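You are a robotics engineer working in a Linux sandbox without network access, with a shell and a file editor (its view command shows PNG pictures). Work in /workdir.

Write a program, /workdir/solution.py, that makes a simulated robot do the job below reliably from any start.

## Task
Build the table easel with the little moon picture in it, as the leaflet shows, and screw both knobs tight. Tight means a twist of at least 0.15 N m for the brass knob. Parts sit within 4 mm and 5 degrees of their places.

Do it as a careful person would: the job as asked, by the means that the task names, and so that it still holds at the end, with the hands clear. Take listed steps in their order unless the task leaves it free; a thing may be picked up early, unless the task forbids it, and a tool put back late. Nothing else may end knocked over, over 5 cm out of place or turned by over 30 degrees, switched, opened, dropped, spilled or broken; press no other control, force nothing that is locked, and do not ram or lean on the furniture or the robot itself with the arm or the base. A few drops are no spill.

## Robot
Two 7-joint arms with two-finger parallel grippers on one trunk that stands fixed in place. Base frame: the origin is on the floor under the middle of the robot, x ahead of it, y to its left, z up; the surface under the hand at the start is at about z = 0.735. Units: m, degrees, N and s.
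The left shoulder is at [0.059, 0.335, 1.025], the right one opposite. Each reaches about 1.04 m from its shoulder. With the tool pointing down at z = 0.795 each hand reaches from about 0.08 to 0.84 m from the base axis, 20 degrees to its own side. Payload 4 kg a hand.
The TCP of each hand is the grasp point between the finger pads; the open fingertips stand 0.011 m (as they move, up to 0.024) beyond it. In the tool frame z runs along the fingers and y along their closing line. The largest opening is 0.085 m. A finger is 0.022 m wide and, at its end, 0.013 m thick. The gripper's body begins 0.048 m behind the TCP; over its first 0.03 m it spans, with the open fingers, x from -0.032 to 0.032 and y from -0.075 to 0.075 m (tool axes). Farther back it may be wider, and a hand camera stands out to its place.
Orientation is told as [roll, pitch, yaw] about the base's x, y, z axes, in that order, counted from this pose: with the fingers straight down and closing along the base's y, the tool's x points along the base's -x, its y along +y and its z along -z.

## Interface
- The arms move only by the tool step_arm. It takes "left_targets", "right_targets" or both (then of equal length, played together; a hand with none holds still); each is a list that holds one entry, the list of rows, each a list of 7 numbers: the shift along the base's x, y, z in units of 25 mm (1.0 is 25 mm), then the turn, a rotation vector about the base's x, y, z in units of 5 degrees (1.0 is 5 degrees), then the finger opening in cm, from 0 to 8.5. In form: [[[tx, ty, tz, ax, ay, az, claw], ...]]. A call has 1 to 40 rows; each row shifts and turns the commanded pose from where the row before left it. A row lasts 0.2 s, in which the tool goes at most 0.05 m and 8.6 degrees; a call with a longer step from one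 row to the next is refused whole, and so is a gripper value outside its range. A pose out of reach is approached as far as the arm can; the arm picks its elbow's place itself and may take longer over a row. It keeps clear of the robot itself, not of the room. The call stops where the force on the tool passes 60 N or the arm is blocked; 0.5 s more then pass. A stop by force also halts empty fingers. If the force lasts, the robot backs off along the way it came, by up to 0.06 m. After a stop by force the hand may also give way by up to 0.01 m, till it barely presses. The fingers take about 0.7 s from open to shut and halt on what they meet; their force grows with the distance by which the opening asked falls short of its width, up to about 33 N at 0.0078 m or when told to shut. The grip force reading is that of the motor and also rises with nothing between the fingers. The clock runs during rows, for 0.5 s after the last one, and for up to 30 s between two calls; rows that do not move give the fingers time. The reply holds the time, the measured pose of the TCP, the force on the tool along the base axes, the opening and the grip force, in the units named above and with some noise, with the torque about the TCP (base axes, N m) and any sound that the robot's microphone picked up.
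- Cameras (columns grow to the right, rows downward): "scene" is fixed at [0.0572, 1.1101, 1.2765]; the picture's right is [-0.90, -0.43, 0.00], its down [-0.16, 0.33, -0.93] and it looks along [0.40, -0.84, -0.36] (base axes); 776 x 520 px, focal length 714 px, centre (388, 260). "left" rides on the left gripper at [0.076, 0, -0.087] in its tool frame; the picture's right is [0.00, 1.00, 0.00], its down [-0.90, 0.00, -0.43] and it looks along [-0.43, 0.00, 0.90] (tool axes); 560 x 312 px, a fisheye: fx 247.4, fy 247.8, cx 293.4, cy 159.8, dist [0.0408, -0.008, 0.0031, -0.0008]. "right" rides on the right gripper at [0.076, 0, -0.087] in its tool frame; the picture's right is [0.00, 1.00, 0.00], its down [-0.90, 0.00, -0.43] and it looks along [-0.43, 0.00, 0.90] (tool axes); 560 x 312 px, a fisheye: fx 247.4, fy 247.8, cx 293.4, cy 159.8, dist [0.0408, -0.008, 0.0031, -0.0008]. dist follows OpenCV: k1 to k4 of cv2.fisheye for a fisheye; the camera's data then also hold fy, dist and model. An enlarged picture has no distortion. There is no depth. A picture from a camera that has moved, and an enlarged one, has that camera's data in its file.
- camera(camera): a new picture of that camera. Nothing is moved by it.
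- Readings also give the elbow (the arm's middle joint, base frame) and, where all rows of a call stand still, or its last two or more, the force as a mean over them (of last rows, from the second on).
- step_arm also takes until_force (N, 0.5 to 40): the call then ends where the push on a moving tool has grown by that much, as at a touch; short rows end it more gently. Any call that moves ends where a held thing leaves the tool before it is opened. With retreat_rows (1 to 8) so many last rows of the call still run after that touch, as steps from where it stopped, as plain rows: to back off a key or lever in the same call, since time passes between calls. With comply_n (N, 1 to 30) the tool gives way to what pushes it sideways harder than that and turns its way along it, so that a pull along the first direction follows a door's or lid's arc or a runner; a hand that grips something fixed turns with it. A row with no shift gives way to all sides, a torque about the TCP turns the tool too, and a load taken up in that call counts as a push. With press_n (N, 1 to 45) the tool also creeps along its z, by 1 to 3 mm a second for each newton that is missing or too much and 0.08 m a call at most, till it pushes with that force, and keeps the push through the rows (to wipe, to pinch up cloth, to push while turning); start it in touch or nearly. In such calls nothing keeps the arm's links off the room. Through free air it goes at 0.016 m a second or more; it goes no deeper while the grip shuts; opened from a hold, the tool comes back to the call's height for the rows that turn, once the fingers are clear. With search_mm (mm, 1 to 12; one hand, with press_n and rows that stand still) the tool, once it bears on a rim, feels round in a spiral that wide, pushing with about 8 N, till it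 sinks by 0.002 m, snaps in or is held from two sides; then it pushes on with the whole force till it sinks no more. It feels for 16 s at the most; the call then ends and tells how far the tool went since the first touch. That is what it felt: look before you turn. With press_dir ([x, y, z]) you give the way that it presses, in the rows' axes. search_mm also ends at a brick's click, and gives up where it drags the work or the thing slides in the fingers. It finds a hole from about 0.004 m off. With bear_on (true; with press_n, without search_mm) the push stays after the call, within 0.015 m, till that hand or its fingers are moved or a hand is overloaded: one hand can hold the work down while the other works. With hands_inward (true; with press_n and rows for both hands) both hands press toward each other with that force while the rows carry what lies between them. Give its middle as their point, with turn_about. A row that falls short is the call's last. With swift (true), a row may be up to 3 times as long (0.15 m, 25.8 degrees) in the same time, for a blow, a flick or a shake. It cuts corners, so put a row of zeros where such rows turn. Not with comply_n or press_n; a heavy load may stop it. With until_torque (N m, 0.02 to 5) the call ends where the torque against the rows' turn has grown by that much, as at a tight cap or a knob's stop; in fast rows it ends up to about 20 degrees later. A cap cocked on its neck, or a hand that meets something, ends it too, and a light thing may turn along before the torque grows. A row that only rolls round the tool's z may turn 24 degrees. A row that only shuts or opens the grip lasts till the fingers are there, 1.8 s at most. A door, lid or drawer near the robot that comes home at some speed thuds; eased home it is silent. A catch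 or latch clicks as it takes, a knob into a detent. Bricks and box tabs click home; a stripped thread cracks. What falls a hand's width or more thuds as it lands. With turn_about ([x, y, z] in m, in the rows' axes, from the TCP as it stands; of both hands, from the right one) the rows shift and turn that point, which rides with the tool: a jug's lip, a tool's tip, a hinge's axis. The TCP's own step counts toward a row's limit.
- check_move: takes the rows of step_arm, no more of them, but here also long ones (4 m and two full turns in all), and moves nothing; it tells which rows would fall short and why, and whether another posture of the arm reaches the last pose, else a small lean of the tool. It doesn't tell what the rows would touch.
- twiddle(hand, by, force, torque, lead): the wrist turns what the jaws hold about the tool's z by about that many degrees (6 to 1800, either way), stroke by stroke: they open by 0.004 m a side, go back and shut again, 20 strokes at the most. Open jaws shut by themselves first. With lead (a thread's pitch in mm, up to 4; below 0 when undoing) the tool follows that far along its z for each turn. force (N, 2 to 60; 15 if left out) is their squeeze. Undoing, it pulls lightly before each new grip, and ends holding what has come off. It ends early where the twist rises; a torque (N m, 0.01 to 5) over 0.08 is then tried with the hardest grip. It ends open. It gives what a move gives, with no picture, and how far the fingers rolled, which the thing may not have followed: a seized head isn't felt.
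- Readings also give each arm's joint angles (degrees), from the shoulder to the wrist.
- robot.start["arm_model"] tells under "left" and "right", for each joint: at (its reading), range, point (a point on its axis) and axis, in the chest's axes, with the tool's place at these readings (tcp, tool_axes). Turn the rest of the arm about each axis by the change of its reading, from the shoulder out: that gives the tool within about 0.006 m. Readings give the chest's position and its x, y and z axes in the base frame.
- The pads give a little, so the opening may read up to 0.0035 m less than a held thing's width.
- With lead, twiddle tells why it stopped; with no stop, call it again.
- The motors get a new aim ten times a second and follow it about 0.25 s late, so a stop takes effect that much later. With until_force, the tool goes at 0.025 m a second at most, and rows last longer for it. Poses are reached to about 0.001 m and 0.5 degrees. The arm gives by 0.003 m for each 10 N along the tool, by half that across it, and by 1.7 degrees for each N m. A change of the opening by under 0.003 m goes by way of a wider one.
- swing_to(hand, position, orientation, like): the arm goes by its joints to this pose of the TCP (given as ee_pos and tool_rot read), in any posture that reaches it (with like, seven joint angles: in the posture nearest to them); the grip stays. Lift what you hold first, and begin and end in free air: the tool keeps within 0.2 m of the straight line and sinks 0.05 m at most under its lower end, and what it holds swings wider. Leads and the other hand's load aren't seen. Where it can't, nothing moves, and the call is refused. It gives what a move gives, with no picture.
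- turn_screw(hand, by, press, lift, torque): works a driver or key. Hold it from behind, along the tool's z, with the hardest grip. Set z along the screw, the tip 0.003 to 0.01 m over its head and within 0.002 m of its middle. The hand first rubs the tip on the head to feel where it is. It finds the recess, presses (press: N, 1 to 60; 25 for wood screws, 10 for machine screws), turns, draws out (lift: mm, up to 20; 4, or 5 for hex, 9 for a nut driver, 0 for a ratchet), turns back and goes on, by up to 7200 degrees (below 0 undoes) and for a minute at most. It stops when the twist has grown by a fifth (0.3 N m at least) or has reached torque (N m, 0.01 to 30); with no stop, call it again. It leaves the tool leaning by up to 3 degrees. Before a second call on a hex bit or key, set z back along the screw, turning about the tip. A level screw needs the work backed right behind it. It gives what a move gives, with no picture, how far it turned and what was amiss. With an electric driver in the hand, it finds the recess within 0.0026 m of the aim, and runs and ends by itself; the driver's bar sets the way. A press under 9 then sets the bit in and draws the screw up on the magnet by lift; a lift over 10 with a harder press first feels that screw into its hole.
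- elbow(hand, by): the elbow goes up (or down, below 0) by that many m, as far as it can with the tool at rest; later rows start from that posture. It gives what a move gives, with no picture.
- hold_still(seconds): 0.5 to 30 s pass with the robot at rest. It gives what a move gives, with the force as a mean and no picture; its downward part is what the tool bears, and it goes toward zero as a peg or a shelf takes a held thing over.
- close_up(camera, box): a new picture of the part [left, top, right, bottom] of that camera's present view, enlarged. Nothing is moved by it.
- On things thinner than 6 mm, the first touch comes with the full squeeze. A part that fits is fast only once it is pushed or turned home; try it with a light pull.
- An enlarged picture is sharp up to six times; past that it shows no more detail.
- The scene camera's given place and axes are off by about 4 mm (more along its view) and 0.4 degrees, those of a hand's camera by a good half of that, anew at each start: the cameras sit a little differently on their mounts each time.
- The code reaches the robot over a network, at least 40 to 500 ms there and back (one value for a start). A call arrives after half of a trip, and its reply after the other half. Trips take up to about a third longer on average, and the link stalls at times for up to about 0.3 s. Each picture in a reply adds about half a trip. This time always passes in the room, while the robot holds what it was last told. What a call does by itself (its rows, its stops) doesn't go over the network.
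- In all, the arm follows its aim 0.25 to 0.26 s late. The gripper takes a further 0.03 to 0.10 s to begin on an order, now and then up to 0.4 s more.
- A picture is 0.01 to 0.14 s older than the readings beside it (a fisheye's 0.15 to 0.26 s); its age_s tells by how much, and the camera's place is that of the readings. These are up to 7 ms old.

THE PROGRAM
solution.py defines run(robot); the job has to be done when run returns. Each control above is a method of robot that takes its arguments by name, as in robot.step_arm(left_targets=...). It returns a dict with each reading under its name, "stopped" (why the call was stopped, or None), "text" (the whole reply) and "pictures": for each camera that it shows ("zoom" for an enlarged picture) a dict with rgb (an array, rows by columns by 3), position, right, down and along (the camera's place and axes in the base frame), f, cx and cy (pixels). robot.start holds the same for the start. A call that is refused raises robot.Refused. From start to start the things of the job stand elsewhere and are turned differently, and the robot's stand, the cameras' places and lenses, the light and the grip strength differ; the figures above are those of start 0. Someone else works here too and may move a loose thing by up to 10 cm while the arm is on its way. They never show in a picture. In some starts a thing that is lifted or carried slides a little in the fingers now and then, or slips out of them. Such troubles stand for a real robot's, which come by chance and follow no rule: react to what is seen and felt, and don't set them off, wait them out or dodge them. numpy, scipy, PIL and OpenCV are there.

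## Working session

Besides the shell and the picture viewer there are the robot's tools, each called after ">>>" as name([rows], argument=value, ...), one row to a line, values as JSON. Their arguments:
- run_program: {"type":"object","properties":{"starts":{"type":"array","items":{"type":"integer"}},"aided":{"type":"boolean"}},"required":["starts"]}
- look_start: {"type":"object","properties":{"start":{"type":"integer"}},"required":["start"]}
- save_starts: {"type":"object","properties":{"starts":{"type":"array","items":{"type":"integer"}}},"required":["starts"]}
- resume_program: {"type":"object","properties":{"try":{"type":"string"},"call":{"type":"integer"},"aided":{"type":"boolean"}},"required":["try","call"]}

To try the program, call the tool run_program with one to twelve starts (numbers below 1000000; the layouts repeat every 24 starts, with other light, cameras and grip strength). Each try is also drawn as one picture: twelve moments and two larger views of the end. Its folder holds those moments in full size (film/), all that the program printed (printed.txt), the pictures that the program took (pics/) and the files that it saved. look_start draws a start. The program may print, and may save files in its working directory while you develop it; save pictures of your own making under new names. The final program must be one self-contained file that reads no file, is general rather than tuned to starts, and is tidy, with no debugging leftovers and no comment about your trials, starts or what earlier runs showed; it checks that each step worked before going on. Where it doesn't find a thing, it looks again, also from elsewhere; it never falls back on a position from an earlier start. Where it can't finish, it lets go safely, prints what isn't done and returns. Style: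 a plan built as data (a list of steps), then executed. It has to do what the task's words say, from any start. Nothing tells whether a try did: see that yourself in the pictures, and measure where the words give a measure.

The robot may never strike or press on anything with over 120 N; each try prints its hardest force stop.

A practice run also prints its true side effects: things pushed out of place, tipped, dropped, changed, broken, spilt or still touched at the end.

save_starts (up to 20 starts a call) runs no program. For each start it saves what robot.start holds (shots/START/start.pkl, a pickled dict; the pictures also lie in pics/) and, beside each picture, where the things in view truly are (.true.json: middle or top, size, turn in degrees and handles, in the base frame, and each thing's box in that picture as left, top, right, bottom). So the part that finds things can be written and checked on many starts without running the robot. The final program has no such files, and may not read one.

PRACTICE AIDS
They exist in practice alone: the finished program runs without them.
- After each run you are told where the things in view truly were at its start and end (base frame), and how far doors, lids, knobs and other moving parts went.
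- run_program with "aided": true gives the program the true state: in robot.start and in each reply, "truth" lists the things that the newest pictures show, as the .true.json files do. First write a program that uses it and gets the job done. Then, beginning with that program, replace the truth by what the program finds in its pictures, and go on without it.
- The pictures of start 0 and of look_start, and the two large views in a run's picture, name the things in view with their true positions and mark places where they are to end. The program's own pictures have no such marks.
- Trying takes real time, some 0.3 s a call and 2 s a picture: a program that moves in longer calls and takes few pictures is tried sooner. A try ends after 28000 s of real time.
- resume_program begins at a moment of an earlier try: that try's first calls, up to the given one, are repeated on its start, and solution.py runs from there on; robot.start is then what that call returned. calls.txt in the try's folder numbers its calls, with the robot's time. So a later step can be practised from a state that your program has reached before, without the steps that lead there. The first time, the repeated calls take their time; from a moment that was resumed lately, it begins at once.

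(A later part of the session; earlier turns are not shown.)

View /tmp/a.png

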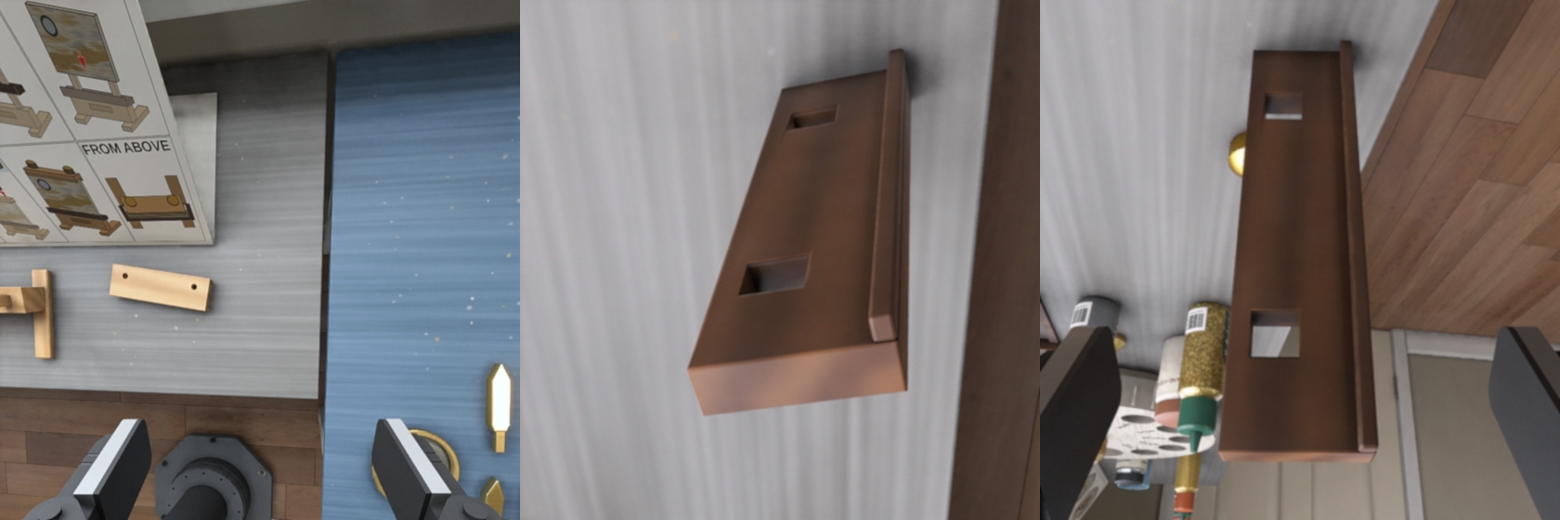

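```bash
cd /workdir; sed -n 60,135p src/20_shapes.py; grep -n -B1 -A14 "^def hand_boxes\|^def finger_boxes\|^HAND_BODY\|^def fingertip" src/30_arms.py | head -60; dev/tr.sh 040_start24 242 257 170 | grep -E "anyhow|refit ledge"; cd dev; cat > z5.py <<'E'
from rl import *
r=sys.argv[1]; V=views(r); name=sys.argv[2]; S=SH[name]
F=[f for f in records(r,'fits') if f['name']==name and int(sys.argv[3])<=f['n']<=int(sys.argv[4])]
for f in F:
    vs=[mkview(V[v[0]]) for v in f['views']]
    scr=Boxes.join(SH[n].inner.at(p) for k,(n,p) in enumerate(f['parts']) if k!=f['k'])
    l=f['pose'][:3,:3]@S.lengthwise; m=apply(f['pose'],S.middle if S is not MAST else 0.079*Z)
    flip=about(m,frame(axes=rodrigues(np.pi*unit(cross(cross(l,Z),l)))))
    a=fit(S,f['pose'],vs,scr,(2,2,2,1,1,1),None,MEDIUM); b=fit(S,flip@f['pose'],vs,scr,(2,2,2,1,1,1),None,MEDIUM)
    print(f['n'],[v[0] for v in f['views']],np.round(support(S,a,vs,scr,0.8),2),np.round(support(S,b,vs,scr,0.8),2))
E
OMP_NUM_THREADS=1 python3 z5.py 040_start24 ledge 242 345
```

```text
    return ((hue > 20) & (hue < 80) & (saturation > 0.13)) | (brightness > 1.3)


def dark_wood(hue, saturation, brightness):
    return (hue < 32) & (saturation > 0.13)


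def brass(hue, saturation, brightness):
    return (hue > 32) & (hue < 60) & (saturation > 0.5)


class Shape:
    """A rigid thing: its boxes, edges and colour, and its broad piece that shows from above.

    `rests` are the ways it can lie, each with the number of quarter turns that bring it to the first, its
    usual one. After any of the `spins` about its z it looks the same.
    """

    def __init__(self, name, boxes, edges, colour=None, rests=((0, np.eye(4)),), spins=(0,), inset=0.9):
        self.name, self.boxes, self.edges = name, boxes, np.concatenate(edges)
        self.colour, self.rests, self.spins = colour, rests, spins
        self.rest, self.top = rests[0][1], (self, np.eye(4))
        self.inner = boxes.grown(-inset * MM)
        self.core = (self.inner.corners()[0] + self.inner.poses[0, :3, 3]) / 2
        self.middle, self.lengthwise = self.core.mean(0), np.eye(3)[boxes.halves[0].argmax()]

    def laid(self, pose):
        """The nearest way to rest on the table: its number of quarter turns, and the pose."""
        turns, rest = max(((turns, rest @ spin(Z, angle)) for turns, rest in self.rests for angle in self.spins),
                          key=lambda way: way[1][2, :3] @ pose[2, :3] - 0.01 * abs(TABLE_Z + way[1][2, 3] - pose[2, 3]))
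        level = pose @ about(self.middle, tipping(rest[2, :3], pose[2, :3]))
        return turns, shift(z=TABLE_Z + rest[2, 3] - level[2, 3]) @ level

    def near(self, a, b, metres, degrees):
        """Whether two poses of the thing are about the same."""
        turn = tilt_between(a[:3, 2], b[:3, 2]) if len(self.spins) > 1 else angle_between(a, b)
        return turn < degrees and np.linalg.norm(apply(a, self.middle) - apply(b, self.middle)) < metres

    def lies_flat(self, pose):
        return self.near(pose, self.laid(pose)[1], 2 * MM, 4)

    def carrying(self, riders):
        """This shape with others fixed to it, each given with its pose in this one's frame."""
        whole = copy.copy(self)
        for shape, pose in riders:
            edges = shape.edges.copy()
            edges[:, :4] = edges[:, :4] @ pose[:3, :3].T
            edges[:, 0] += pose[:3, 3]
            whole.edges = np.concatenate([whole.edges, edges])
            whole.boxes, whole.inner = whole.boxes + shape.boxes.at(pose), whole.inner + shape.inner.at(pose)
            if shape.boxes.halves[0, 0] > 0.05 and pose[2, 3] > whole.top[1][2, 3]:
                whole.top = shape, pose
        return whole

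    def outline(self, eye):
        """Points and tangents of the edges that show from an eye, in the thing's own frame."""
        points, tangents, one, other, rounding = self.edges.transpose(1, 0, 2)
        sight = unit(eye - points)
        facing = np.array([(one * sight).sum(1), (other * sight).sum(1)])
        smooth = ~tangents.any(1)
        shown = np.where(smooth, np.abs(facing[0] - 0.02) < 0.07, facing.max(0) > GRAZING)
        tangents = np.where(smooth[:, None], unit(np.cross(one, sight)), tangents)
        rim = unit(np.cross(tangents, sight))
        rim *= np.sign((rim * (one + other)).sum(1, keepdims=True))
        bulge = np.where(facing.min(0)[:, None] < GRAZING, rim, unit(one + other))
        points = points + rounding[:, :1] * (bulge - one - other)
        shown[shown] = ~self.inner.hide(points[shown], eye)
        return points[shown], tangents[shown]


def resting(boxes, *ways):
    """Rests on the table, from their numbers of quarter turns and their orientations."""
    return [(turns, shift(z=-boxes.at(turn).corners()[..., 2].min()) @ turn) for turns, turn in ways]


def slat_rests(boxes, overturned):
15-EASY_POSTURE = np.array([0.0, 5.0, 5.0, 100.0, -10.0, 55.0, 10.0])
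16:HAND_BODY = Boxes.spans((-31, 31, -42, 42, -100, -47), (-20, 20, -74, 74, -96, -31),
17-                        (-37, 37, -37, 37, -240, -100), (-44, 44, -44, 44, -355, -240),
18-                        (-53, -28, -15, 15, -121, -82), (30, 78, -48, 48, -169, -139))
19-CAMERA_BODY = Boxes.spans((62, 101, -15, 15, -116, -81), (30, 70, -8, 8, -126, -100))
20-
21-
22:def fingertip(width):
23-    """How far the fingertips stand beyond the TCP at this opening."""
24-    return np.interp(width, (0, 0.014, 0.028, 0.043, 0.06, 0.075, 0.085),
25-                     (0.024, 0.0239, 0.0231, 0.0215, 0.0185, 0.0145, 0.011))
26-
27-
28:def finger_boxes(width):
29-    half, tip = width / 2 / MM, fingertip(width) / MM
30-    return Boxes.join(Boxes.spans((-11, 11, side * half, side * (half + 13), tip - 39, tip),
31-                                  (-14, 14, side * (half + 1), side * (half + 31), tip - 54, tip - 39),
32-                                  (-19, 19, side * min(half, 20), side * (half + 14), -60, tip - 50))
33-                      for side in (-1, 1))
34-
35-
36:def hand_boxes(width):
37-    return (HAND_BODY + CAMERA_BODY).grown(2 * MM) + finger_boxes(width)
38-
39-
40-def viewpoint(target, away, azimuth, lean, yaw):
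41-    """The tool's pose at which its camera looks at a point, leaning from straight down toward an azimuth."""
42-    sight = spin(Z, azimuth) @ spin(Y, -lean) @ spin(Z, yaw - azimuth)
43-    axes = (sight @ spin(Y, SIGHT_LINE) @ DOWN)[:3, :3]
44-    return frame(target + away * sight[:3, 2] - axes @ HAND_CAMERA[:3, 3], axes)
45-
46-
47-def swing_twist(pose):
48-    """Split a tool's orientation into its lean from straight down and its turn about itself."""
49-    axis = cross(-Z, pose[:3, 2])
50-    swing = unit(axis) * np.arctan2(np.linalg.norm(axis), -pose[2, 2])
   anyhow ledge [245 246] ((588.9 112.1 747.1 | 6.8 -0.0 171.9) 0 np.False_ [0.73 0.35]) cpu13
   anyhow ledge [248 252 256] ((591.5 126.7 759.1 | -179.5 -0.3 172.2) 2 np.False_ [0.85 0.86 0.47]) cpu13
259 [259] [19.97  0.95] [18.99  0.92]
261 [261] [20.58  0.96] [20.56  0.96]
269 [269] [8.25 0.65] [9.05 0.7 ]
269 [269] [8.75 0.67] [9.12 0.71]
279 [279] [18.58  0.89] [31.83  0.96]
281 [281] [10.28  0.68] [19.08  0.82]
300 [294, 298, 300] [78.84  0.88] [8.4 0.5]
305 [305] [18.7   0.92] [14.87  0.82]
307 [307] [16.12  0.94] [12.17  0.73]
315 [315] [10.27  0.79] [10.11  0.78]
326 [326] [28.2   0.93] [12.35  0.66]
328 [328] [15.27  0.94] [6.35 0.59]
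336 [336] [9.95 0.78] [2.63 0.55]
```

```bash
cd /workdir/dev; cat > z6.py <<'E'
from rl import *
w=checkpoint('040_start29',263); led=w.one(LEDGE)
F=[f for f in records('040_start29','fits') if f['n']==271][-1]; led.pose=F['pose']
g=min(SHIFTING_GRIPS[LEDGE],key=lambda g:distance(g.pose,shift(-.0312,-.0075,.0227))+abs(g.pose[2,2]+0.53)+abs(g.pose[1,1]+1)); print(fmt(g.pose))
pick=led.pose@g.pose; print(fmt(pick))
for back in (0,5,10,13):
    H=hand_boxes(0.0607).at(pick@shift(z=-back*MM))
    print(back,[(p.shape.name,round(H.gap(p.boxes(),0.1)*1e3,1)) for p in w.parts if H.gap(p.boxes(),0.1)<0.05], H.gap(w.room,0.1))
print(np.round(apply(inverse(g.pose),LEDGE.boxes.corners().reshape(-1,3))*1e3,1)[[0,1,2,3,8,9,10,11]])
E
OMP_NUM_THREADS=1 python3 z6.py; grep -E "^(31[4-8]|35[3-6]) " ../runs/040_start29/trace.txt | grep feel | cut -c1-200
```

```text
(-31.2 -7.5 22.7 | 180.0 -58.0 -0.0)
(557.0 284.7 851.2 | -180.0 32.0 -77.9)
0 [('ledge', np.float64(1.4)), ('mast', np.float64(1.5))] 0.09485142567210597
5 [('ledge', np.float64(4.1)), ('mast', np.float64(1.5))] 0.09909167764895227
10 [('ledge', np.float64(6.7)), ('mast', np.float64(1.5))] 0.1
13 [('ledge', np.float64(8.3)), ('mast', np.float64(1.5))] 0.1
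[[-47.8  21.5 -33.6]
 [-37.6  21.5 -39.9]
 [-47.8 -21.5 -33.6]
 [-37.6 -21.5 -39.9]
 [-37.6  21.5 -39.9]
 [-32.5  21.5 -43.1]
 [-37.6  16.5 -39.9]
 [-32.5  16.5 -43.1]]
316 t714.4 step_arm {'until_force': 6}  R n8 p[560.9, 276.6, 863.2] r[-0.3, -31.6, 102.4] F[0.0, -0.1, 1.1] T[-0.06, -0.01, -0.01] w61.1 STOP[row 8 (right hand): touch]  <carry/pick_up/pick_up/feel/dr
355 t874.1 step_arm {'until_force': 6}  L n8 p[558.4, 280.8, 862.2] r[-0.3, -31.5, 101.5] F[-0.3, 0.5, 2.0] T[-0.08, -0.02, 0.01] w60.6 STOP[row 8 (left hand): touch]  <carry/pick_up/pick_up/feel/driv
```

```bash
cd /workdir; grep -n -B2 -A22 "def strain" src/30_arms.py; grep -n "missed" src/*.py; dev/top.sh 040_start30 | awk '/top bar on/{f=1} f' | head; dev/top.sh 040_start26 | head -20;  (cd dev; python3 tru.py 040_start30 "top bar" | tail -3;  python3 tru.py 040_start30 "base" | tail -2; python3 tru.py 040_start26 mast | tail -5)
```

```text
190-                       heading((-hinge @ pose[:3, 1], -hinge @ pose[:3, 0]))])
191-
192:    def strain(self, pose):
193-        """A cost for poses near the ends of the joints' ranges or of the reach, and for those that it has missed."""
194-        slack = self.slack(pose)
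195-        if slack < 0.004 or trunk_gap(pose) < 0.015:
196-            return np.inf
197-        bends = self.bends(pose)
198-        spare = np.minimum(bends - self.bounds[3:, 0], self.bounds[3:, 1] - bends)
199-        if spare.min() < 2:
200-            return np.inf
201-        misses = sum(distance(pose, other) < 0.04 and angle_between(pose, other) < 20 for other in self.missed)
202-        return 0.004 / (slack + 0.01) + (1.5 / (spare[1:] + 3)).sum() + 0.15 * (1 + pose[2, 2]) + 2 * misses
203-
204-    def slack(self, pose):
205-        """How much farther from the shoulder the wrist could go than it is at this pose."""
206-        return ARM_REACH - np.linalg.norm(pose[:3, 3] - WRIST_BACK * pose[:3, 2] - self.shoulder)
207-
208-    def within_reach(self, pose):
209-        """The pose, drawn toward the shoulder if it is out of reach."""
210-        inward = unit((self.shoulder - pose[:3, 3] + WRIST_BACK * pose[:3, 2]) * (1, 1, 0))
211-        return shift(*inward * 1.5 * max(0.0, 0.01 - self.slack(pose))) @ pose
212-
213-    def link_boxes(self, joints):
214-        points = self.forward(joints)[2]
src/30_arms.py:93:        self.claw, self.mount, self.park, self.missed = OPEN, np.zeros(6), None, []
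src/30_arms.py:193:        """A cost for poses near the ends of the joints' ranges or of the reach, and for those that it has missed."""
src/30_arms.py:201:        misses = sum(distance(pose, other) < 0.04 and angle_between(pose, other) < 20 for other in self.missed)
src/40_workplace.py:188:                arm.missed.append((leg + path)[-1])
src/50_handling.py:344:        arm.missed.append(pick)
345: == 7 put the top bar on the studs call 345
350: MOVE top bar right grip (0 -7 23 | 180 0 180) from (642 -220 735 | -0 -0 130) to (642 41 899 | -10 0 91) mount
363: !! TROUBLE the top bar slipped out of the fingers <order>
363: == 7 put the top bar on the studs call 363
379: !! TROUBLE there is no way to move the top bar mount/next_move
379: == 7 put the top bar on the studs call 379
385: !! TROUBLE there is no way to move the top bar mount/next_move
385: == 7 put the top bar on the studs call 385
391: !! TROUBLE there is no way to move the top bar mount/next_move
391: == 7 put the top bar on the studs call 391
: == 0 find the table call 0
12: == 1 find the parts call 12
50: == 2 set the base within reach call 50
52: MOVE base left grip (0 -0 47 | -170 0 -180) from (665 37 734 | 0 0 150) to (660 40 735 | 0 0 90) SHIFT
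72: == 3 put in the first mast call 72
76: MOVE mast left grip (-18 0 100 | 180 -90 0) from (656 186 742 | 176 90 -177) to (666 -10 750 | 10 -0 -90) mount
89: !! TROUBLE the mast slipped out of the fingers <order>
89: == 3 put in the first mast call 89
106: MOVE mast right grip (-21 0 103 | 180 65 180) from (660 -10 783 | -8 2 87) to (666 89 750 | -10 -0 90) mount
108: !! TROUBLE the mast is no longer where it was <check_loose>
108: == 3 put in the first mast call 108
134: MOVE mast left grip (-20 0 138 | 0 80 0) from (666 145 742 | 179 90 -177) to (666 -10 750 | 0 -10 0) mount
169: == 4 put in the second mast call 169
185: MOVE mast right grip (-20 0 128 | 180 50 180) from (661 89 783 | -8 2 102) to (666 89 750 | 0 -10 0) mount
187: !! TROUBLE the mast is no longer where it was <check_loose>
187: == 4 put in the second mast call 187
239: !! TROUBLE the mast is not in sight <find_fallen>
239: == 4 put in the second mast call 239
289: !! TROUBLE the mast is not in sight <find_fallen>
289: == 4 put in the second mast call 289
3 [((648, -216, 744), 131, 0)]
359 [((648, -215, 744), 131, 0)]
367 [((605, 43, 755), 89, 180)]
132 [((647, 42, 761), 90, 0)]
168 [((648, 41, 761), 91, 0)]
94 [((619, -141, 7), 58, 90), ((756, 150, 742), -87, 90)]
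149 [((619, -141, 7), 58, 90), ((637, -11, 910), -90, 10)]
150 [((619, -141, 7), 58, 90), ((637, -12, 910), -90, 10)]
156 [((619, -141, 7), 58, 90), ((643, -12, 886), -90, 10)]
168 [((619, -141, 7), 58, 90), ((651, -11, 839), -90, 11)]
```

```bash
cd /workdir; dev/ev.sh 040_start25 | awk '/^!! TROUBLE the mast slipped/{f=1} f' | grep -E "^==|^!!|MOVE|refit (mast|base)|push_home|ease_in|carry_out/settle|start_thread" | head -40 | cut -c1-210
```

```text
!! TROUBLE the mast slipped out of the fingers mount/carry_out/go/_dropping/drive/order
== 3 put in the first mast call 71 cpu20
 refit base 0.83 (418.8 -31.2 734.9 | -0.0 0.0 70.6) [0.8, 0.85]
 MOVE mast right grip (-21.3 0.0 103.1 | 180.0 65.0 180.0) from (309.1 22.2 740.3 | 10.6 65.7 -20.2) to (441.2 14.0 750.0 | -0.0 -10.0 -19.4) mount
 refit mast 0.74 (308.0 22.2 740.3 | 10.6 65.7 -20.1) [0.72]
 refit mast 0.83 (309.2 22.6 740.3 | 10.6 65.7 -20.2) [0.8]
 refit base 0.79 (418.8 -32.7 734.9 | -0.0 0.0 71.0) [0.0, 0.79]
 refit mast 0.73 (430.3 17.9 820.8 | -0.4 -10.6 -19.1) [0.82, 0.62]
 refit base 0.73 (419.1 -31.5 734.9 | -0.0 0.0 71.0) [0.18, 0.63, 0.78]
 refit mast 0.64 (432.2 15.6 800.3 | -0.0 -9.6 -18.8) [0.66, 0.54, 0.58]
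 refit mast 0.64 (432.2 15.6 800.2 | -0.0 -9.6 -18.9) [0.66, 0.53, 0.58]
120 t256.2 {'until_force': 4} R n2 p[398.5, 28.4, 886.0] r[0.2, -74.7, -19.2] F[-0.2, -1.0, 0.3] w14.0 <push_home/feel/drive>
121 t258.8 {'until_force': 2.5} R n15 p[399.0, 28.2, 882.2] r[0.2, -74.6, -19.2] F[0.4, 0.5, -0.2] w14.0 STOP[row 10 (right hand): touch] <push_home/feel/drive>
123 t277.8 R n3 p[394.7, 32.2, 893.2] r[2.4, -74.7, -21.9] F[-0.3, 0.1, -2.1] w14.0 <carry_out/settle/drive>
124 t278.8 R n2 p[396.5, 30.7, 896.9] r[0.2, -75.3, -19.3] F[0.0, 0.2, -1.7] w14.0 <carry_out/settle/drive>
125 t280.1 R n3 p[392.2, 29.4, 922.8] r[0.3, -74.5, -19.4] F[0.6, -0.9, -1.4] w14.0 <carry_out/settle/drive>
 refit base False (419.1 -31.5 734.9 | -0.0 0.0 71.0) [0.0, 0.06]
 refit base False (419.1 -31.5 734.9 | -0.0 0.0 71.0) [0.0, 0.08]
 refit base False (419.1 -31.5 734.9 | -0.0 0.0 71.0) [0.0, 0.09]
!! TROUBLE the base is not plain to see mount/carry_out/line_up/measure
== 3 put in the first mast call 132 cpu46
 refit base False (419.1 -31.5 734.9 | -0.0 0.0 71.0) [0.16]
!! TROUBLE the base is not in sight mount/review/search_table
== 3 put in the first mast call 157 cpu53
 refit base False (419.1 -31.5 734.9 | -0.0 0.0 71.0) [0.0]
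!! TROUBLE the base is not in sight mount/review/search_table
== 3 put in the first mast call 177 cpu61
 refit base False (419.1 -31.5 734.9 | -0.0 0.0 71.0) [0.0]
!! TROUBLE the base is not in sight mount/review/search_table
== 3 put in the first mast call 194 cpu69
 refit base False (419.1 -31.5 734.9 | -0.0 0.0 71.0) [0.0]
!! TROUBLE the base is not in sight mount/review/search_table
 refit mast 0.79 (330.8 139.6 749.0 | -5.0 87.9 -36.2) [0.76]
```

```bash
cd /workdir; dev/tr.sh 040_start25 121 122 330 | cut -c1-330; cd dev; OMP_NUM_THREADS=1 python3 z5.py 040_start25 mast 72 121; ls ../runs/040_start25/ | grep -E "view1[01]" | tr '\n' ' '; python3 vw.py 040_start25 $(ls ../runs/040_start25/ | grep -oE "view1(0|1)[0-9]" | sed s/view// | tail -3)
```

```text
121 t258.8 {until_force: 2.5}  R n15 p[399.0 28.2 882.2] r[0.2 -74.6 -19.2] F[0.4 0.5 -0.2] T[0.01 -0.01 -0.02] w14.0 STOP[row 10 (right hand): touch]  <push_home/feel>
122 t276.5 {press_n: 10 press_dir: [0.164 -0.058 -0.985] search_mm: 3}  R n3 p[399.9 28.9 870.3] r[0.7 -75.2 -19.8] F[-1.1 -2.2 8.0] T[-0.21 -0.21 -0.2] w14.0  [the right tool went since the first touch: [-0.0001 0.0012 -0.0031]] <ease_in/press>
100 [100] [12.57  0.74] [20.89  0.89]
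102 [102] [15.08  0.85] [20.71  0.87]
112 [112, 111] [23.52  0.74] [25.45  0.74]
118 [115, 116, 118] [31.76  0.64] [48.62  0.74]
118 [115, 116, 118] [31.36  0.64] [48.39  0.74]
view10.pkl view100.pkl view102.pkl view107.pkl view111.pkl view112.pkl view115.pkl view116.pkl view118.pkl 
```

View /tmp/a.png

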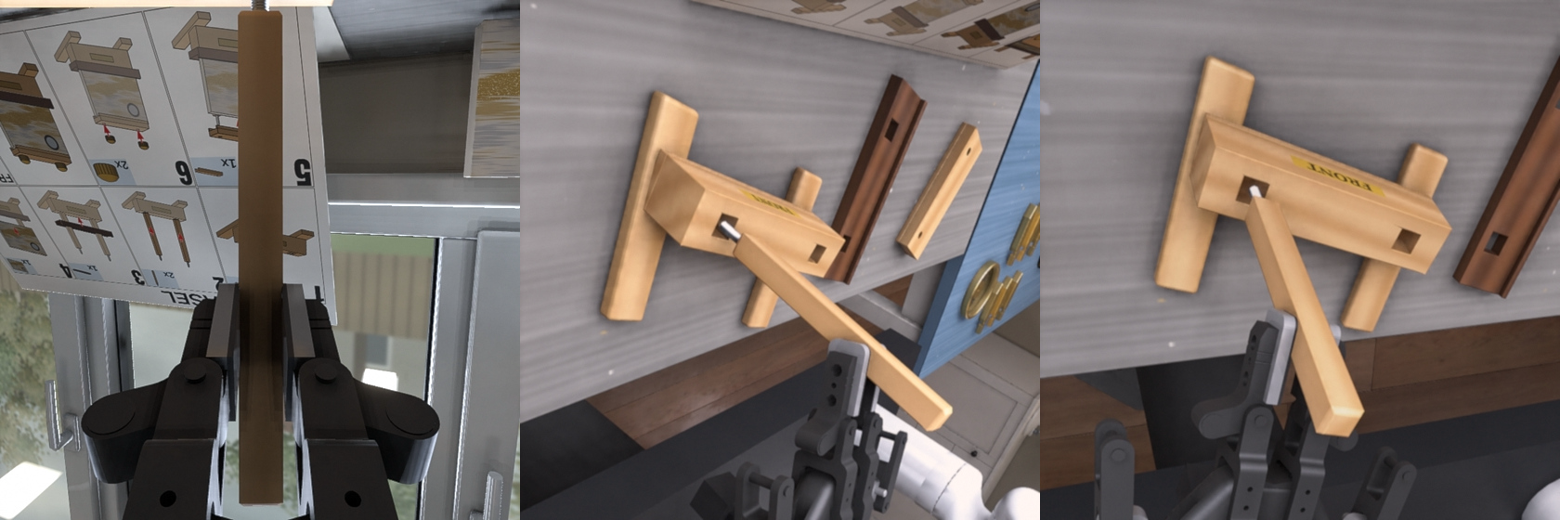

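```bash
cd /workdir/dev; cat > z7.py <<'E'
from rl import *
def flipd(S,pose):
    l=pose[:3,:3]@S.lengthwise
    return about(apply(pose,S.middle),frame(axes=rodrigues(np.pi*unit(cross(cross(l,Z),l)))))@pose
for r in sys.argv[1:]:
    r=os.path.basename(r); V=views(r); F=records(r,'fits'); out=[]
    for i,f in enumerate(F):
        if f['name'] not in('mast','ledge','top bar') or not f['ok']: continue
        S=SH[f['name']]; g=F[i-1]
        if len(f['views'])==1 and g['name']==f['name'] and len(g['views'])==1 and g['n']!=f['n'] and g['ok'] and distance(g['pose'],f['pose'])<0.01: ns=[g['views'][0][0],f['views'][0][0]]; tag=''
        elif len(f['views'])==3 and S is MAST and f['pose'][2,2]>0.9 and g['name']=='base': ns=[v[0] for v in f['views']]; tag='H'
        else: continue
        vs=[mkview(V[n]) for n in ns]
        scr=Boxes.join(SH[n].inner.at(p) for k,(n,p) in enumerate(f['parts']) if k!=f['k'])
        e=[support(S,fit(S,p,vs,scr,(2,2,2,1,1,1),None,MEDIUM),vs,scr,0.8)[0] for p in (f['pose'],flipd(S,f['pose']))]
        out.append('%s%s@%d:%.0f'%(f['name'][0],tag,f['n'],e[1]-e[0]))
    print(r,' '.join(out),flush=True)
E
export OMP_NUM_THREADS=1; (python3 z7.py ../runs/034_* > /tmp/o1 2>&1 &  python3 z7.py ../runs/040_* > /tmp/o2 2>&1; wait); cat /tmp/o1 /tmp/o2 | sed -E 's/@[0-9]+:-/-/g' | cut -c1-220
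```

```text
034_start73 m-20 m-21 mH-13 m-22 mH-11 l-59 l-35 l-57 t-62
034_start74 m-7 mH-14 m-16 m-11 m-16 mH-14 l-67 l-62 l-75 l-71 t-61 t-58
034_start76 m-14 mH-16 m-14 m-16 mH-13 l-64 t-51
034_start77 m-18 mH-14 m-8 m-12 mH-13 l-73 t-62
034_start78 m-12 mH-11 m-13 mH-19 l-66 l-64 t-60
034_start80 m-11 mH-1 m-7 m-13 mH-17 l-55 t-58
034_start84 m-6 mH-16 m-5 m-16 mH-9 l-70 l-65 t-59
034_start85 m-15 mH-7 m-14 mH-10 l-63 t-58
034_start87 m-4 mH-17 m-15 m-22 mH-15 l-69 t-60
034_start89 m-12 m-14 mH-14 m-17 mH-16 l-63 t-62 t-62
034_start91 m-3 mH-10 m-6 mH-14 l-67 l-62 t-58 t-58 t-56
034_start96 m-11 mH-19 m-10 mH-19 l-71 t-59
040_start24 m-6 m-2 m-13 mH-7 m-11 m-19 mH-10 l-66 l-0 l@281:22 l-5 l-27 l-67
040_start25 m-16 m@102:10 mH@118:17
040_start26 m-3 m-17 mH-10
040_start27 m-13 m-12 m@127:13 mH@146:19 mH@166:12 mH@186:15 m@209:8 mH@232:16 mH@251:17 mH@275:8 m@300:15 mH@319:18 mH@341:11 mH@358:10
040_start28 m-15 m-11 m-6 mH-25 m-17 m-11 mH-13 l-60 l-103 l-67 t-59 t-45
040_start29 m-8 m-6 mH-12 m-13 m-7 mH-13 l-64 l-29 l-32 l-132 l-104 l-76
040_start30 m-7 m-13 mH-15 m-19 mH-12 l-75 l-66 l-67 t-61
040_start31 m-9 m-16 mH-17 m-13 mH-5 l-69 l-62 l-90 t-62 t-56
040_start32 m-18 m-28 mH-15 m-6 m-18 mH-13 l-66 l-107 l-59 t-57 t-14 t-95 t-90
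040_start35 m-11 m-11
040_start37 m-10
040_start41 m-6 m-5 m-7 m-3 mH-20 mH-17 m-8 mH-11 l-74 l-102 t-57 t-58 t-54
```

```bash
cd /workdir; cp -r src dev/src_v7; python3 - <<'E'
import sys; sys.path.insert(0,'dev')
from sub import sub
sub('src/50_handling.py','''def check_loose(work, part, views, spread):''','''def check_way_round(work, part, views):
    """A long part looks much the same end for end: see that it is not the other way round than was thought."""
    def rated(pose):
        pose = fit(part.shape, pose, views, screens, (2, 2, 2, 1, 1, 1), windows=MEDIUM)
        return support(part.shape, pose, views, screens, 0.8)[0]

    screens, along = work.screens(part), part.pose[:3, :3] @ part.shape.lengthwise
    other_way = about(part.middle, frame(axes=rodrigues(np.pi * unit(cross(cross(along, Z), along))))) @ part.pose
    if part.shape in (MAST, LEDGE, BAR) and rated(other_way) > rated(part.pose) + 4:
        part.pose = other_way
        raise Trouble(f'the {part.shape.name} is the other way round')


def check_loose(work, part, views, spread):''')
sub('src/50_handling.py','''    check_loose(work, part, [work.picture(arm, riders)], (6, 6, 0.05, 0.02, 0.02, 4))
    work.go(arm, part.pose @ grip.pose @ STAND_OFF)
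    check_loose(work, part, [work.picture(arm, riders)], (1.5, 1.5, 0.05, 0.02, 0.02, 0.7))
''','''    whole_view = work.picture(arm, riders)
    check_loose(work, part, [whole_view], (6, 6, 0.05, 0.02, 0.02, 4))
    work.go(arm, part.pose @ grip.pose @ STAND_OFF)
    near_view = work.picture(arm, riders)
    check_loose(work, part, [near_view], (1.5, 1.5, 0.05, 0.02, 0.02, 0.7))
    check_way_round(work, part, [whole_view, near_view])
''')
sub('src/50_handling.py','''        arm.missed.append(pick)
''','''        for either in work.arms:
            either.missed.append(pick)
''')
sub('src/70_mounting.py','''        self.measure(views + [self.watch_across(views[-1])], NUDGED)
''','''        views.append(self.watch_across(views[-1]))
        self.measure(views, NUDGED)
        check_way_round(work, part, views)
''')
sub('src/60_finding.py','''        if pose is not None:
            part.put(pose, None)
            near = look_around(work, part)
            pose = search_anyhow(work, part, near, square_around(part.middle), Boxes(), roughly=False)
            if pose is not None:
                part.pose = pose
                return note_how_it_lies(work, part, near)
            ruled_out += part.boxes()
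''','''        for _ in range(3 if pose is not None else 0):
            part.put(pose, None)
            near = look_around(work, part)
            pose = search_anyhow(work, part, near, square_around(part.middle), Boxes(), roughly=False)
            if pose is None:
                ruled_out += part.boxes()
                break
            if np.linalg.norm(apply(pose, part.shape.middle) - part.middle) < 0.05:
                part.pose = pose
                return note_how_it_lies(work, part, near)
''')
E
cat dev/kf.py | head -70; cat dev/kcp.py
```

```text
from kcp import *
cases=pickle.load(open('/workdir/dev/falls.pkl','rb'))
def case(i):
    r,n,k,pose,what=cases[i]; w=from_cp(r,n); w.parts[k].put(KNOB.laid(pose)[1] if w.parts[k].shape is KNOB else pose,None); return w,w.parts[k],what
def test(i):
    w,p,what=case(i); t0=time.time(); res='FAIL'
    for _ in range(7):
        others=[q for q in w.all(p.shape) if q.place is None and q is not p]
        w.parts=[q for q in w.parts if q not in others]
        try: mount(w,p.shape)
        except Trouble as e: w.note.append('[%s]'%e); break
        if p.place is not None: res='ok'; break
    print(i,res,what,' '.join(w.note)[:130],'cpu%d'%(time.time()-t0),flush=True)
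if __name__=='__main__':
    for s in sys.argv[1:]: test(int(s))
"""kin sim from a real checkpoint: kcp.py RUN CP"""
from kin import *
import rl,why
def from_cp(r,n):
    w=rl.checkpoint(r,n); f=Fake(w.start); f.work=w; w.robot=f; w.note=[]; w.views=[]
    for a in w.arms: b=f.arms[a.name]; b.joints,b.pose,b.width=a.joints.copy(),a.pose.copy(),a.width
    return w
def go_on(w,most=22):
    t0=time.time(); tries=Counter()
    while (st:=first(st for st in PLAN if not st.done(w))) and tries[st.words]<4:
        tries[st.words]+=1
        try: st.action(w,*st.arguments)
        except Trouble as e: w.note.append('[%s]'%e)
    print('FAIL' if st else 'ok',' '.join(w.note),'cpu%d'%(time.time()-t0))
if __name__=='__main__': go_on(from_cp(sys.argv[1],int(sys.argv[2])))
```

```bash
cd /workdir; python3 - <<'E'
import sys; sys.path.insert(0,'dev')
from sub import sub
sub('src/30_arms.py','''        if spare.min() < 2:
            return np.inf
        misses = sum(distance(pose, other) < 0.04 and angle_between(pose, other) < 20 for other in self.missed)
''','''        misses = sum(distance(pose, other) < 0.04 and angle_between(pose, other) < 20 for other in self.missed)
        if spare.min() < 2 or misses > 1:
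            return np.inf
''')
sub('src/80_plan.py','''    if not move:
        raise Trouble(f'there is no way to move''','''    if not move:
        for arm in work.arms:
            arm.missed.clear()
        raise Trouble(f'there is no way to move''')
sub('src/50_handling.py','''def knob_grips():''','''def lip_grips(*lips):
    """Grips on a slat's narrow lip, for where there is no room beside it; a lip is (roll, middle, floor), in mm."""
    return [grip for roll, y, z in lips
            for grip in pinches(spin(X, roll) @ shift(0, y * MM, z * MM), 0.005, [(0, 0, 2)], BOTH_WAYS, (0,), low=0.0006)]


def knob_grips():''')
sub('src/50_handling.py','''    LEDGE: (slat_grips((0, -7.5, 0, 43), (180, 7.5, -9, 43), (-90, -6, -8, 12), (90, 9, 7, 18))
            + pinches(shift(0, -0.0265, PLATE), 0.005, [(0, 0, 2)], BOTH_WAYS, (0,), low=0.0006)),''','''    LEDGE: (slat_grips((0, -7.5, 0, 43), (180, 7.5, -9, 43), (-90, -6, -8, 12), (90, 9, 7, 18))
            + lip_grips((0, -26.5, 12))),''')
sub('src/50_handling.py','''    BAR: slat_grips((0, -7.5, 0, 43), (180, 7.5, -18, 43), (-90, -9, -8, 18), (90, 9, 7, 18)),''','''    BAR: (slat_grips((0, -7.5, 0, 43), (180, 7.5, -18, 43), (-90, -9, -8, 18), (90, 9, 7, 18))
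          + lip_grips((180, 26.5, -6), (180, -11.5, -6))),''')
E
grep -n "^PLATE" src/*; ./build.sh dev "MOST_TRIES=8"; cat dev/lib.py | head; cat dev/kin.py | head -60; cd dev; export OMP_NUM_THREADS=1; ls ../runs/040_start30/cp*; timeout 500 python3 kcp.py 040_start30 379
```

```text
src/20_shapes.py:9:PLATE = 0.012
import glob,sys,time,pickle
sys.path.insert(0,'/workdir/dev')
exec(compile(''.join(open(f).read() for f in sorted(glob.glob('/workdir/src/*.py'))),'/tmp/all.py','exec'))
open('/tmp/all.py','w').write(''.join(open(f).read() for f in sorted(glob.glob('/workdir/src/*.py'))))
np.set_printoptions(suppress=True,linewidth=200,precision=3)
def overlay(view,items,sc=1.0,blockers=Boxes()):
    im=np.ascontiguousarray((255*(view.image/255.)**.75).astype(np.uint8)[...,::-1]); im=cv2.resize(im,None,fx=sc,fy=sc)
    for shape,pose in items:
        if pose is None: continue
        p,al,m,w=match(shape,pose,view,blockers,2.4)
import lib
from lib import *
from ds import *
import traceback,os
G=lib.__dict__
def layout(s):
    T={}
    for f in glob.glob(f'/workdir/shots/{s}/pics/*.true.json'):
        for t in json.load(open(f))['things']: T[(t['name'],tuple(t['centre']))]=t
    if s in STARTS:
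        for t in load(s)[1]:
            if not any(k[0]==t['name'] and np.linalg.norm(np.subtract(k[1],t['centre']))<.01 for k in T): T[(t['name'],tuple(t['centre']))]=t
    return list(T.values())
NM={'easel base':(BASE,(0,.016,0)),'little moon picture':(PICTURE,(0,0,0)),'easel ledge':(LEDGE,(0,-.0075,0)),'easel top bar':(BAR,(0,-.0075,0)),'easel mast':(MAST,(0,0,.09)),'brass knob':(KNOB,(0,0,0))}
class Fake:
    class Refused(Exception): pass
    def __init__(s,start):
        s.start=start; s.arms={n:Arm(n,start) for n in('left','right')}; s.clock=0; s.swings=s.elbows=0; s.want=0.014
    def reply(s):
        r={'stopped':None,'text':''}
        for n,a in s.arms.items():
            r.update({n+'_ee_pos':a.pose[:3,3],n+'_tool_rot':Rotation.from_matrix((a.pose@DOWN)[:3,:3]).as_euler('xyz',degrees=True),n+'_joint angles':a.joints,n+'_gripper_width':a.width,n+'_ft_force':np.zeros(3),n+'_wrist_torque':np.zeros(3)})
        return r
    def step_arm(s,left_targets=None,right_targets=None,**o):
        for n,t in(('left',left_targets),('right',right_targets)):
            if not t: continue
            a=s.arms[n]; assert len(t[0])<=40
            for r in t[0]:
                assert np.linalg.norm(r[:3])<=2 and np.linalg.norm(r[3:6])*5<=(24 if abs(unit(np.array(r[3:6]))@a.pose[:3,2])>.9999 else 8.6),r
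                g=frame(a.pose[:3,3]+np.array(r[:3])*.025,rodrigues(np.radians(r[3:6])*5)@a.pose[:3,:3])
                a.joints=a.step(a.joints,g)
                if (a.joints<a.limits[:,0]-2).any() or (a.joints>a.limits[:,1]+2).any() or a.slack(g)<-.003: print('   !! falls short',n,a.joints.round(),round(a.slack(g),3))
                a.pose=g; a.width=max(r[6]/100,s.want if r[6]<=0.71 else 0); s.clock+=.2
        s.clock+=.8; return s.reply()
    def swing_to(s,hand,position,orientation,like):
        a=s.arms[hand]; a.joints=np.array(like); a.pose=frame(position,Rotation.from_euler('xyz',orientation,degrees=True).as_matrix())@DOWN
        for g in glide(a.forward(a.joints)[0],a.pose,step=.01,angle=2): a.joints=a.step(a.joints,g)
        if os.environ.get('V'): print(hand,a.joints.round(),round(a.droop(a.joints)))
        pass; s.swings+=1; s.clock+=3; return s.reply()
    def elbow(s,hand,by):
        a=s.arms[hand]
        if by<0:
            z=a.forward(a.joints)[2][3,2]+by; goal=a.forward(a.joints)[0]; sg=-a.side*int(os.environ.get('SIDE',1))
            while a.forward(a.joints)[2][3,2]>z:
                _,axes,points=a.forward(a.joints); sp=3*np.linalg.svd(np.hstack([cross(axes,goal[:3,3]-points),axes]).T)[2][-1]
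                a.joints=a.step(a.joints,goal,max(sp,-sp,key=lambda w:sg*a.droop(a.joints+w)))
            if hand=='left': s.work.note.append('LOW%d'%a.droop(a.joints))
        else: a.joints=a.lifted(a.joints)
        s.clock+=2; s.elbows+=1; return s.reply()
    def twiddle(s,**k): s.clock+=10; return s.reply()
class DV:
    def __init__(s,arm): s.pose=arm.pose@HAND_CAMERA
    def shows(s,p,b): return np.ones(len(p))
def setup(work,T,jig=None):
    leaf=[t for t in T if t['name']=='leaflet'][0]; work.edge=0.3065+round((leaf['centre'][0]-.32-.3065)/.05)*.05
    work.leaflet=LEAFLET.boxes.at(on_table(leaf['centre'][0]-.095,leaf['centre'][1],leaf['yaw']))
    work.room=TABLE.boxes.at(on_table(work.edge,0,0))+work.leaflet.grown(.004)
    for t in T:
        c=t['centre']
        if t['name'] in NM:
../runs/040_start30/cp0.pkl
../runs/040_start30/cp12.pkl
../runs/040_start30/cp133.pkl
../runs/040_start30/cp169.pkl
../runs/040_start30/cp194.pkl
../runs/040_start30/cp211.pkl
../runs/040_start30/cp291.pkl
../runs/040_start30/cp312.pkl
../runs/040_start30/cp345.pkl
../runs/040_start30/cp363.pkl
../runs/040_start30/cp379.pkl
../runs/040_start30/cp385.pkl
../runs/040_start30/cp391.pkl
../runs/040_start30/cp397.pkl
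../runs/040_start30/cp46.pkl
../runs/040_start30/cp69.pkl
../runs/040_start30/cp87.pkl
FAIL LOW-51 [there is no way to move the top bar] LOW-51 [there is no way to move the top bar] LOW-51 [there is no way to move the top bar] LOW-51 [there is no way to move the top bar] cpu39
```

```bash
cd /workdir/dev; export OMP_NUM_THREADS=1; sed -n 60,200p kin.py | grep -n -E "G\[|G.update|lambda" | cut -c1-220; cat > z8.py <<'E'
from kcp import *
w=from_cp('040_start30',379); p=w.one(BAR); B=w.one(BASE)
print(rl.fmt(p.pose),p.lost, rl.fmt(B.pose), rl.fmt(inverse(B.pose)@p.pose))
for a in w.arms: a.bounds=WIDE_JOINTS
load=w.load(p); print([load.at(shift(z=u)@p.pose).gap(w.solids(p)) for u in (0,.008)])
for g in SHIFTING_GRIPS[BAR][-4:]:
    pick=p.pose@g.pose
    for a in w.arms: print(rl.fmt(pick),a.name,a.strain(pick),[(q.shape.name,round(hand_boxes(.013).at(pick).gap(q.boxes(),.05)*1e3,1)) for q in w.parts if q is not p and hand_boxes(.013).at(pick).gap(q.boxes(),.05)<.01])
print(len(shifting_holds(w,p)))
E
python3 z8.py; python3 vw.py 040_start30 $(ls ../runs/040_start30/ | grep -oE "view37[0-9]" | sed s/view// | tail -3)
```

```text
10:        arm.park=G['park_pose'](work,arm) if 'park_pose' in G else viewpoint(np.array([work.edge+0.15,0.28*arm.side,TABLE_Z]),0.45,-45*arm.side,12,180); work.park(arm)
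11:Workplace.picture=lambda self,arm,subjects=():DV(arm)
12:Workplace.refit=lambda self,*a,**k:True
13:G['support']=lambda *a,**k:(1,1)
14:G['overhang']=lambda *a:0
15:G['confirm']=lambda work,arm,part,in_base,views:setattr(part,'local',in_base) or True
16:G['has_moved']=G['lies_elsewhere']=lambda *a:False
17:G['find_fallen']=lambda work,part,views:part.put(part.shape.laid(part.pose)[1],None)
20:G['run_down']=_rd
27:G['pick_up']=pick
36:G['picture_offset']=po
(597.3 42.9 764.7 | 179.6 0.1 -91.0) False (663.8 41.5 735.0 | 0.0 0.0 91.0) (2.5 66.5 29.8 | 179.6 0.1 178.0)
[np.float64(0.000475792364994467), np.float64(0.008475790520595524)]
(623.9 42.4 783.1 | -179.6 -0.1 89.0) left 0.10457950902783185 [('base', np.float64(3.3)), ('picture', np.float64(-47.8)), ('ledge', np.float64(1.7)), ('mast', np.float64(-7.3)), ('mast', np.float64(-6.1))]
(623.9 42.4 783.1 | -179.6 -0.1 89.0) right 0.12855001373711847 [('base', np.float64(3.3)), ('picture', np.float64(-47.8)), ('ledge', np.float64(1.7)), ('mast', np.float64(-7.3)), ('mast', np.float64(-6.1))]
(623.9 42.4 783.1 | 179.6 0.1 -91.0) left 0.09226479112814619 [('base', np.float64(3.3)), ('picture', np.float64(-47.8)), ('ledge', np.float64(1.7)), ('mast', np.float64(-9.6)), ('mast', np.float64(-7.5))]
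(623.9 42.4 783.1 | 179.6 0.1 -91.0) right 0.14632773138873975 [('base', np.float64(3.3)), ('picture', np.float64(-47.8)), ('ledge', np.float64(1.7)), ('mast', np.float64(-9.6)), ('mast', np.float64(-7.5))]
(585.9 43.1 783.4 | -179.6 -0.1 89.0) left 0.09673844538414615 [('picture', np.float64(-10.5)), ('mast', np.float64(-4.3)), ('mast', np.float64(9.9))]
(585.9 43.1 783.4 | -179.6 -0.1 89.0) right 0.0971538810112076 [('picture', np.float64(-10.5)), ('mast', np.float64(-4.3)), ('mast', np.float64(9.9))]
(585.9 43.1 783.4 | 179.6 0.1 -91.0) left 0.08351078613521476 [('picture', np.float64(-10.5)), ('mast', np.float64(7.0)), ('mast', np.float64(-0.7))]
(585.9 43.1 783.4 | 179.6 0.1 -91.0) right 0.11632927544635267 [('picture', np.float64(-10.5)), ('mast', np.float64(7.0)), ('mast', np.float64(-0.7))]
0
```

View /tmp/a.png

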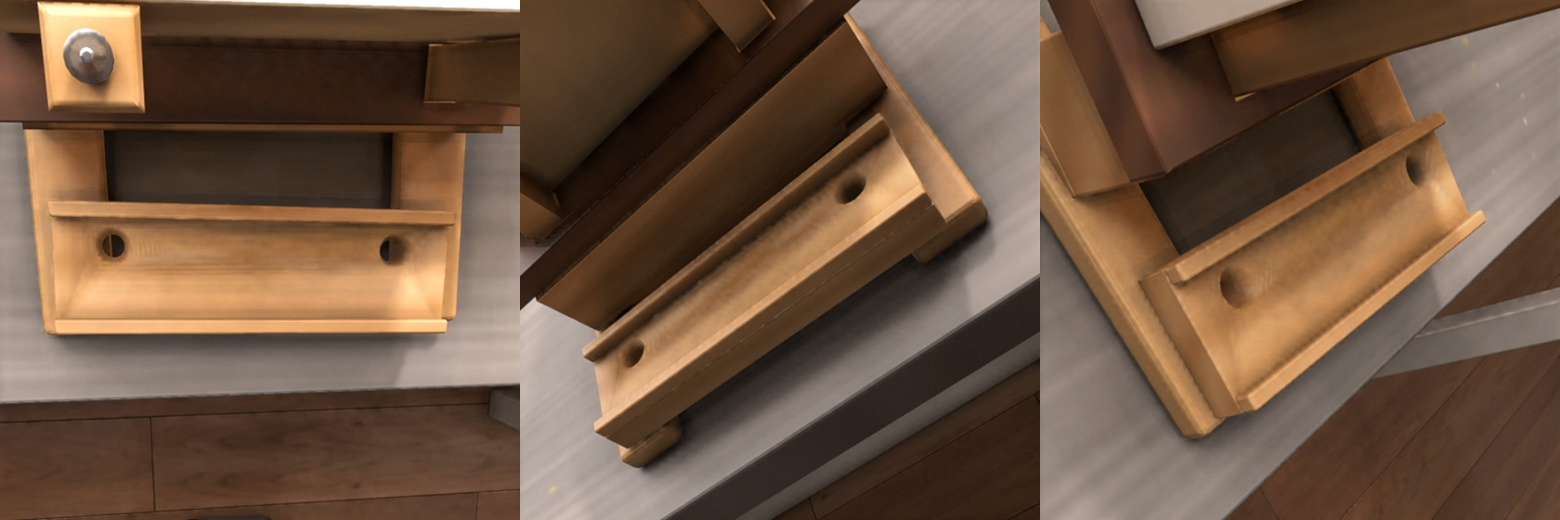

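```bash
cd /workdir; python3 - <<'E'
import sys; sys.path.insert(0,'dev')
from sub import sub
sub('src/50_handling.py','''def slat_grips(*sections):
    """Grips across a slat, whichever way up it lies; a section is (roll, middle, floor, width), in mm."""
    return [grip for roll, y, z, width in sections
            for grip in pinches(spin(X, roll) @ shift(0, y * MM, z * MM), width * MM, MIDDLE + ENDS, BOTH_WAYS,
                                (0, 15, -15, 30, -30, 45, 58))]
''','''def slat_grips(tip, *sections):
    """Grips across a slat, whichever way up it lies; a section is (roll, middle, floor, width), in mm.

    Those at its tips come from the side, for where something overhangs it.
    """
    ways = ((MIDDLE + ENDS, BOTH_WAYS, (0, 15, -15, 30, -30, 45, 58)),
            ([(tip, 0, 1.8)], [0], (45, 58, 68)), ([(-tip, 0, 1.8)], [180], (45, 58, 68)))
    return [grip for (roll, y, z, width), way in itertools.product(sections, ways)
            for grip in pinches(spin(X, roll) @ shift(0, y * MM, z * MM), width * MM, *way)]
''')
sub('src/50_handling.py','slat_grips((0, -7.5, 0, 43), (180, 7.5, -9, 43)','slat_grips(0.08, (0, -7.5, 0, 43), (180, 7.5, -9, 43)')
sub('src/50_handling.py','slat_grips((0, -7.5, 0, 43), (180, 7.5, -18, 43)','slat_grips(0.065, (0, -7.5, 0, 43), (180, 7.5, -18, 43)')
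E
sed -i "s/G\['has_moved'\]=G\['lies_elsewhere'\]=/G['has_moved']=G['check_way_round']=G['lies_elsewhere']=/" dev/kin.py
cd dev; export OMP_NUM_THREADS=1; cat > z8.py <<'E'
from kcp import *
w=from_cp('040_start30',379); p=w.one(BAR); B=w.one(BASE)
for a in w.arms: a.bounds=WIDE_JOINTS
for g in SHIFTING_GRIPS[BAR]:
    pick=p.pose@g.pose
    if pick[2,2]<-0.3 and abs(pick[2,1])<0.1 and g.cost>1.45 and g.width>0.02:
        H=hand_boxes(.051).at(pick)
        print(rl.fmt(g.pose),rl.fmt(pick),[round(a.strain(pick),2) for a in w.arms],round(H.gap(w.room)*1e3,1),[(q.shape.name,float(round(H.gap(q.boxes(),.05)*1e3,1))) for q in w.parts if q is not p and H.gap(q.boxes(),.05)<.003])
print(len(shifting_holds(w,p)))
E
python3 z8.py
```

```text
(58.2 -7.5 -7.0 | 0.0 45.0 180.0) (603.8 -15.4 771.6 | -179.5 -45.1 88.6) [inf, np.float64(0.15)] 14.4 [('base', -1.9), ('picture', -11.8), ('ledge', -12.1)]
(61.2 -7.5 -4.7 | 0.0 58.0 180.0) (603.7 -18.4 769.4 | -179.3 -58.1 88.3) [inf, np.float64(0.19)] 14.1 [('base', -0.8), ('picture', -0.8), ('ledge', -11.7)]
(41.8 -7.5 -7.0 | -0.0 45.0 0.0) (604.1 1.0 771.6 | 179.5 -44.9 -90.7) [np.float64(0.15), inf] 14.4 [('base', -11.1), ('picture', -24.1), ('ledge', -23.1), ('mast', -12.8)]
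(38.8 -7.5 -4.7 | -0.0 58.0 -0.0) (604.1 4.0 769.4 | 179.3 -57.9 -90.4) [np.float64(0.18), inf] 14.1 [('base', -21.5), ('picture', -21.6), ('ledge', -33.5), ('mast', -16.5)]
(-41.8 -7.5 -7.0 | 0.0 45.0 180.0) (605.6 84.6 771.7 | -179.5 -45.1 88.6) [np.float64(0.44), np.float64(0.15)] 14.5 [('base', -11.2), ('picture', -23.2), ('ledge', -23.2), ('mast', -11.1)]
(-38.8 -7.5 -4.7 | 0.0 58.0 180.0) (605.6 81.5 769.4 | -179.3 -58.1 88.3) [inf, np.float64(0.19)] 14.2 [('base', -21.5), ('picture', -19.4), ('ledge', -33.5), ('mast', -17.5)]
(-58.2 -7.5 -7.0 | -0.0 45.0 0.0) (605.9 101.0 771.7 | 179.5 -44.9 -90.7) [np.float64(0.15), inf] 14.5 [('base', -2.1), ('picture', -12.3), ('ledge', -17.3)]
(-61.2 -7.5 -4.7 | -0.0 58.0 -0.0) (606.0 104.0 769.5 | 179.3 -57.9 -90.4) [np.float64(0.19), inf] 14.2 [('base', -0.7), ('picture', -1.3), ('ledge', -15.0)]
(73.2 -7.5 -7.0 | 0.0 45.0 180.0) (603.5 -30.4 771.6 | -179.5 -45.1 88.6) [inf, np.float64(0.15)] 14.4 [('ledge', -6.9)]
(76.2 -7.5 -4.7 | 0.0 58.0 180.0) (603.4 -33.4 769.3 | -179.3 -58.1 88.3) [inf, np.float64(0.19)] 14.1 [('ledge', -0.8)]
(77.9 -7.5 -2.3 | 0.0 68.0 -180.0) (603.4 -35.1 766.9 | -179.0 -68.0 88.0) [inf, np.float64(0.23)] 10.6 [('base', 2.9)]
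(-73.2 -7.5 -7.0 | -0.0 45.0 0.0) (606.2 116.0 771.7 | 179.5 -44.9 -90.7) [np.float64(0.15), inf] 14.5 [('base', 1.0), ('picture', 2.7), ('ledge', -7.1)]
(-76.2 -7.5 -4.7 | -0.0 58.0 -0.0) (606.2 119.0 769.5 | 179.3 -57.9 -90.4) [np.float64(0.19), inf] 14.2 [('base', 1.1), ('ledge', 0.0)]
(-77.9 -7.5 -2.3 | -0.0 68.0 -0.0) (606.3 120.7 767.0 | 179.0 -67.9 -90.1) [np.float64(0.23), inf] 11.0 [('base', 1.8), ('ledge', 2.9)]
1
```

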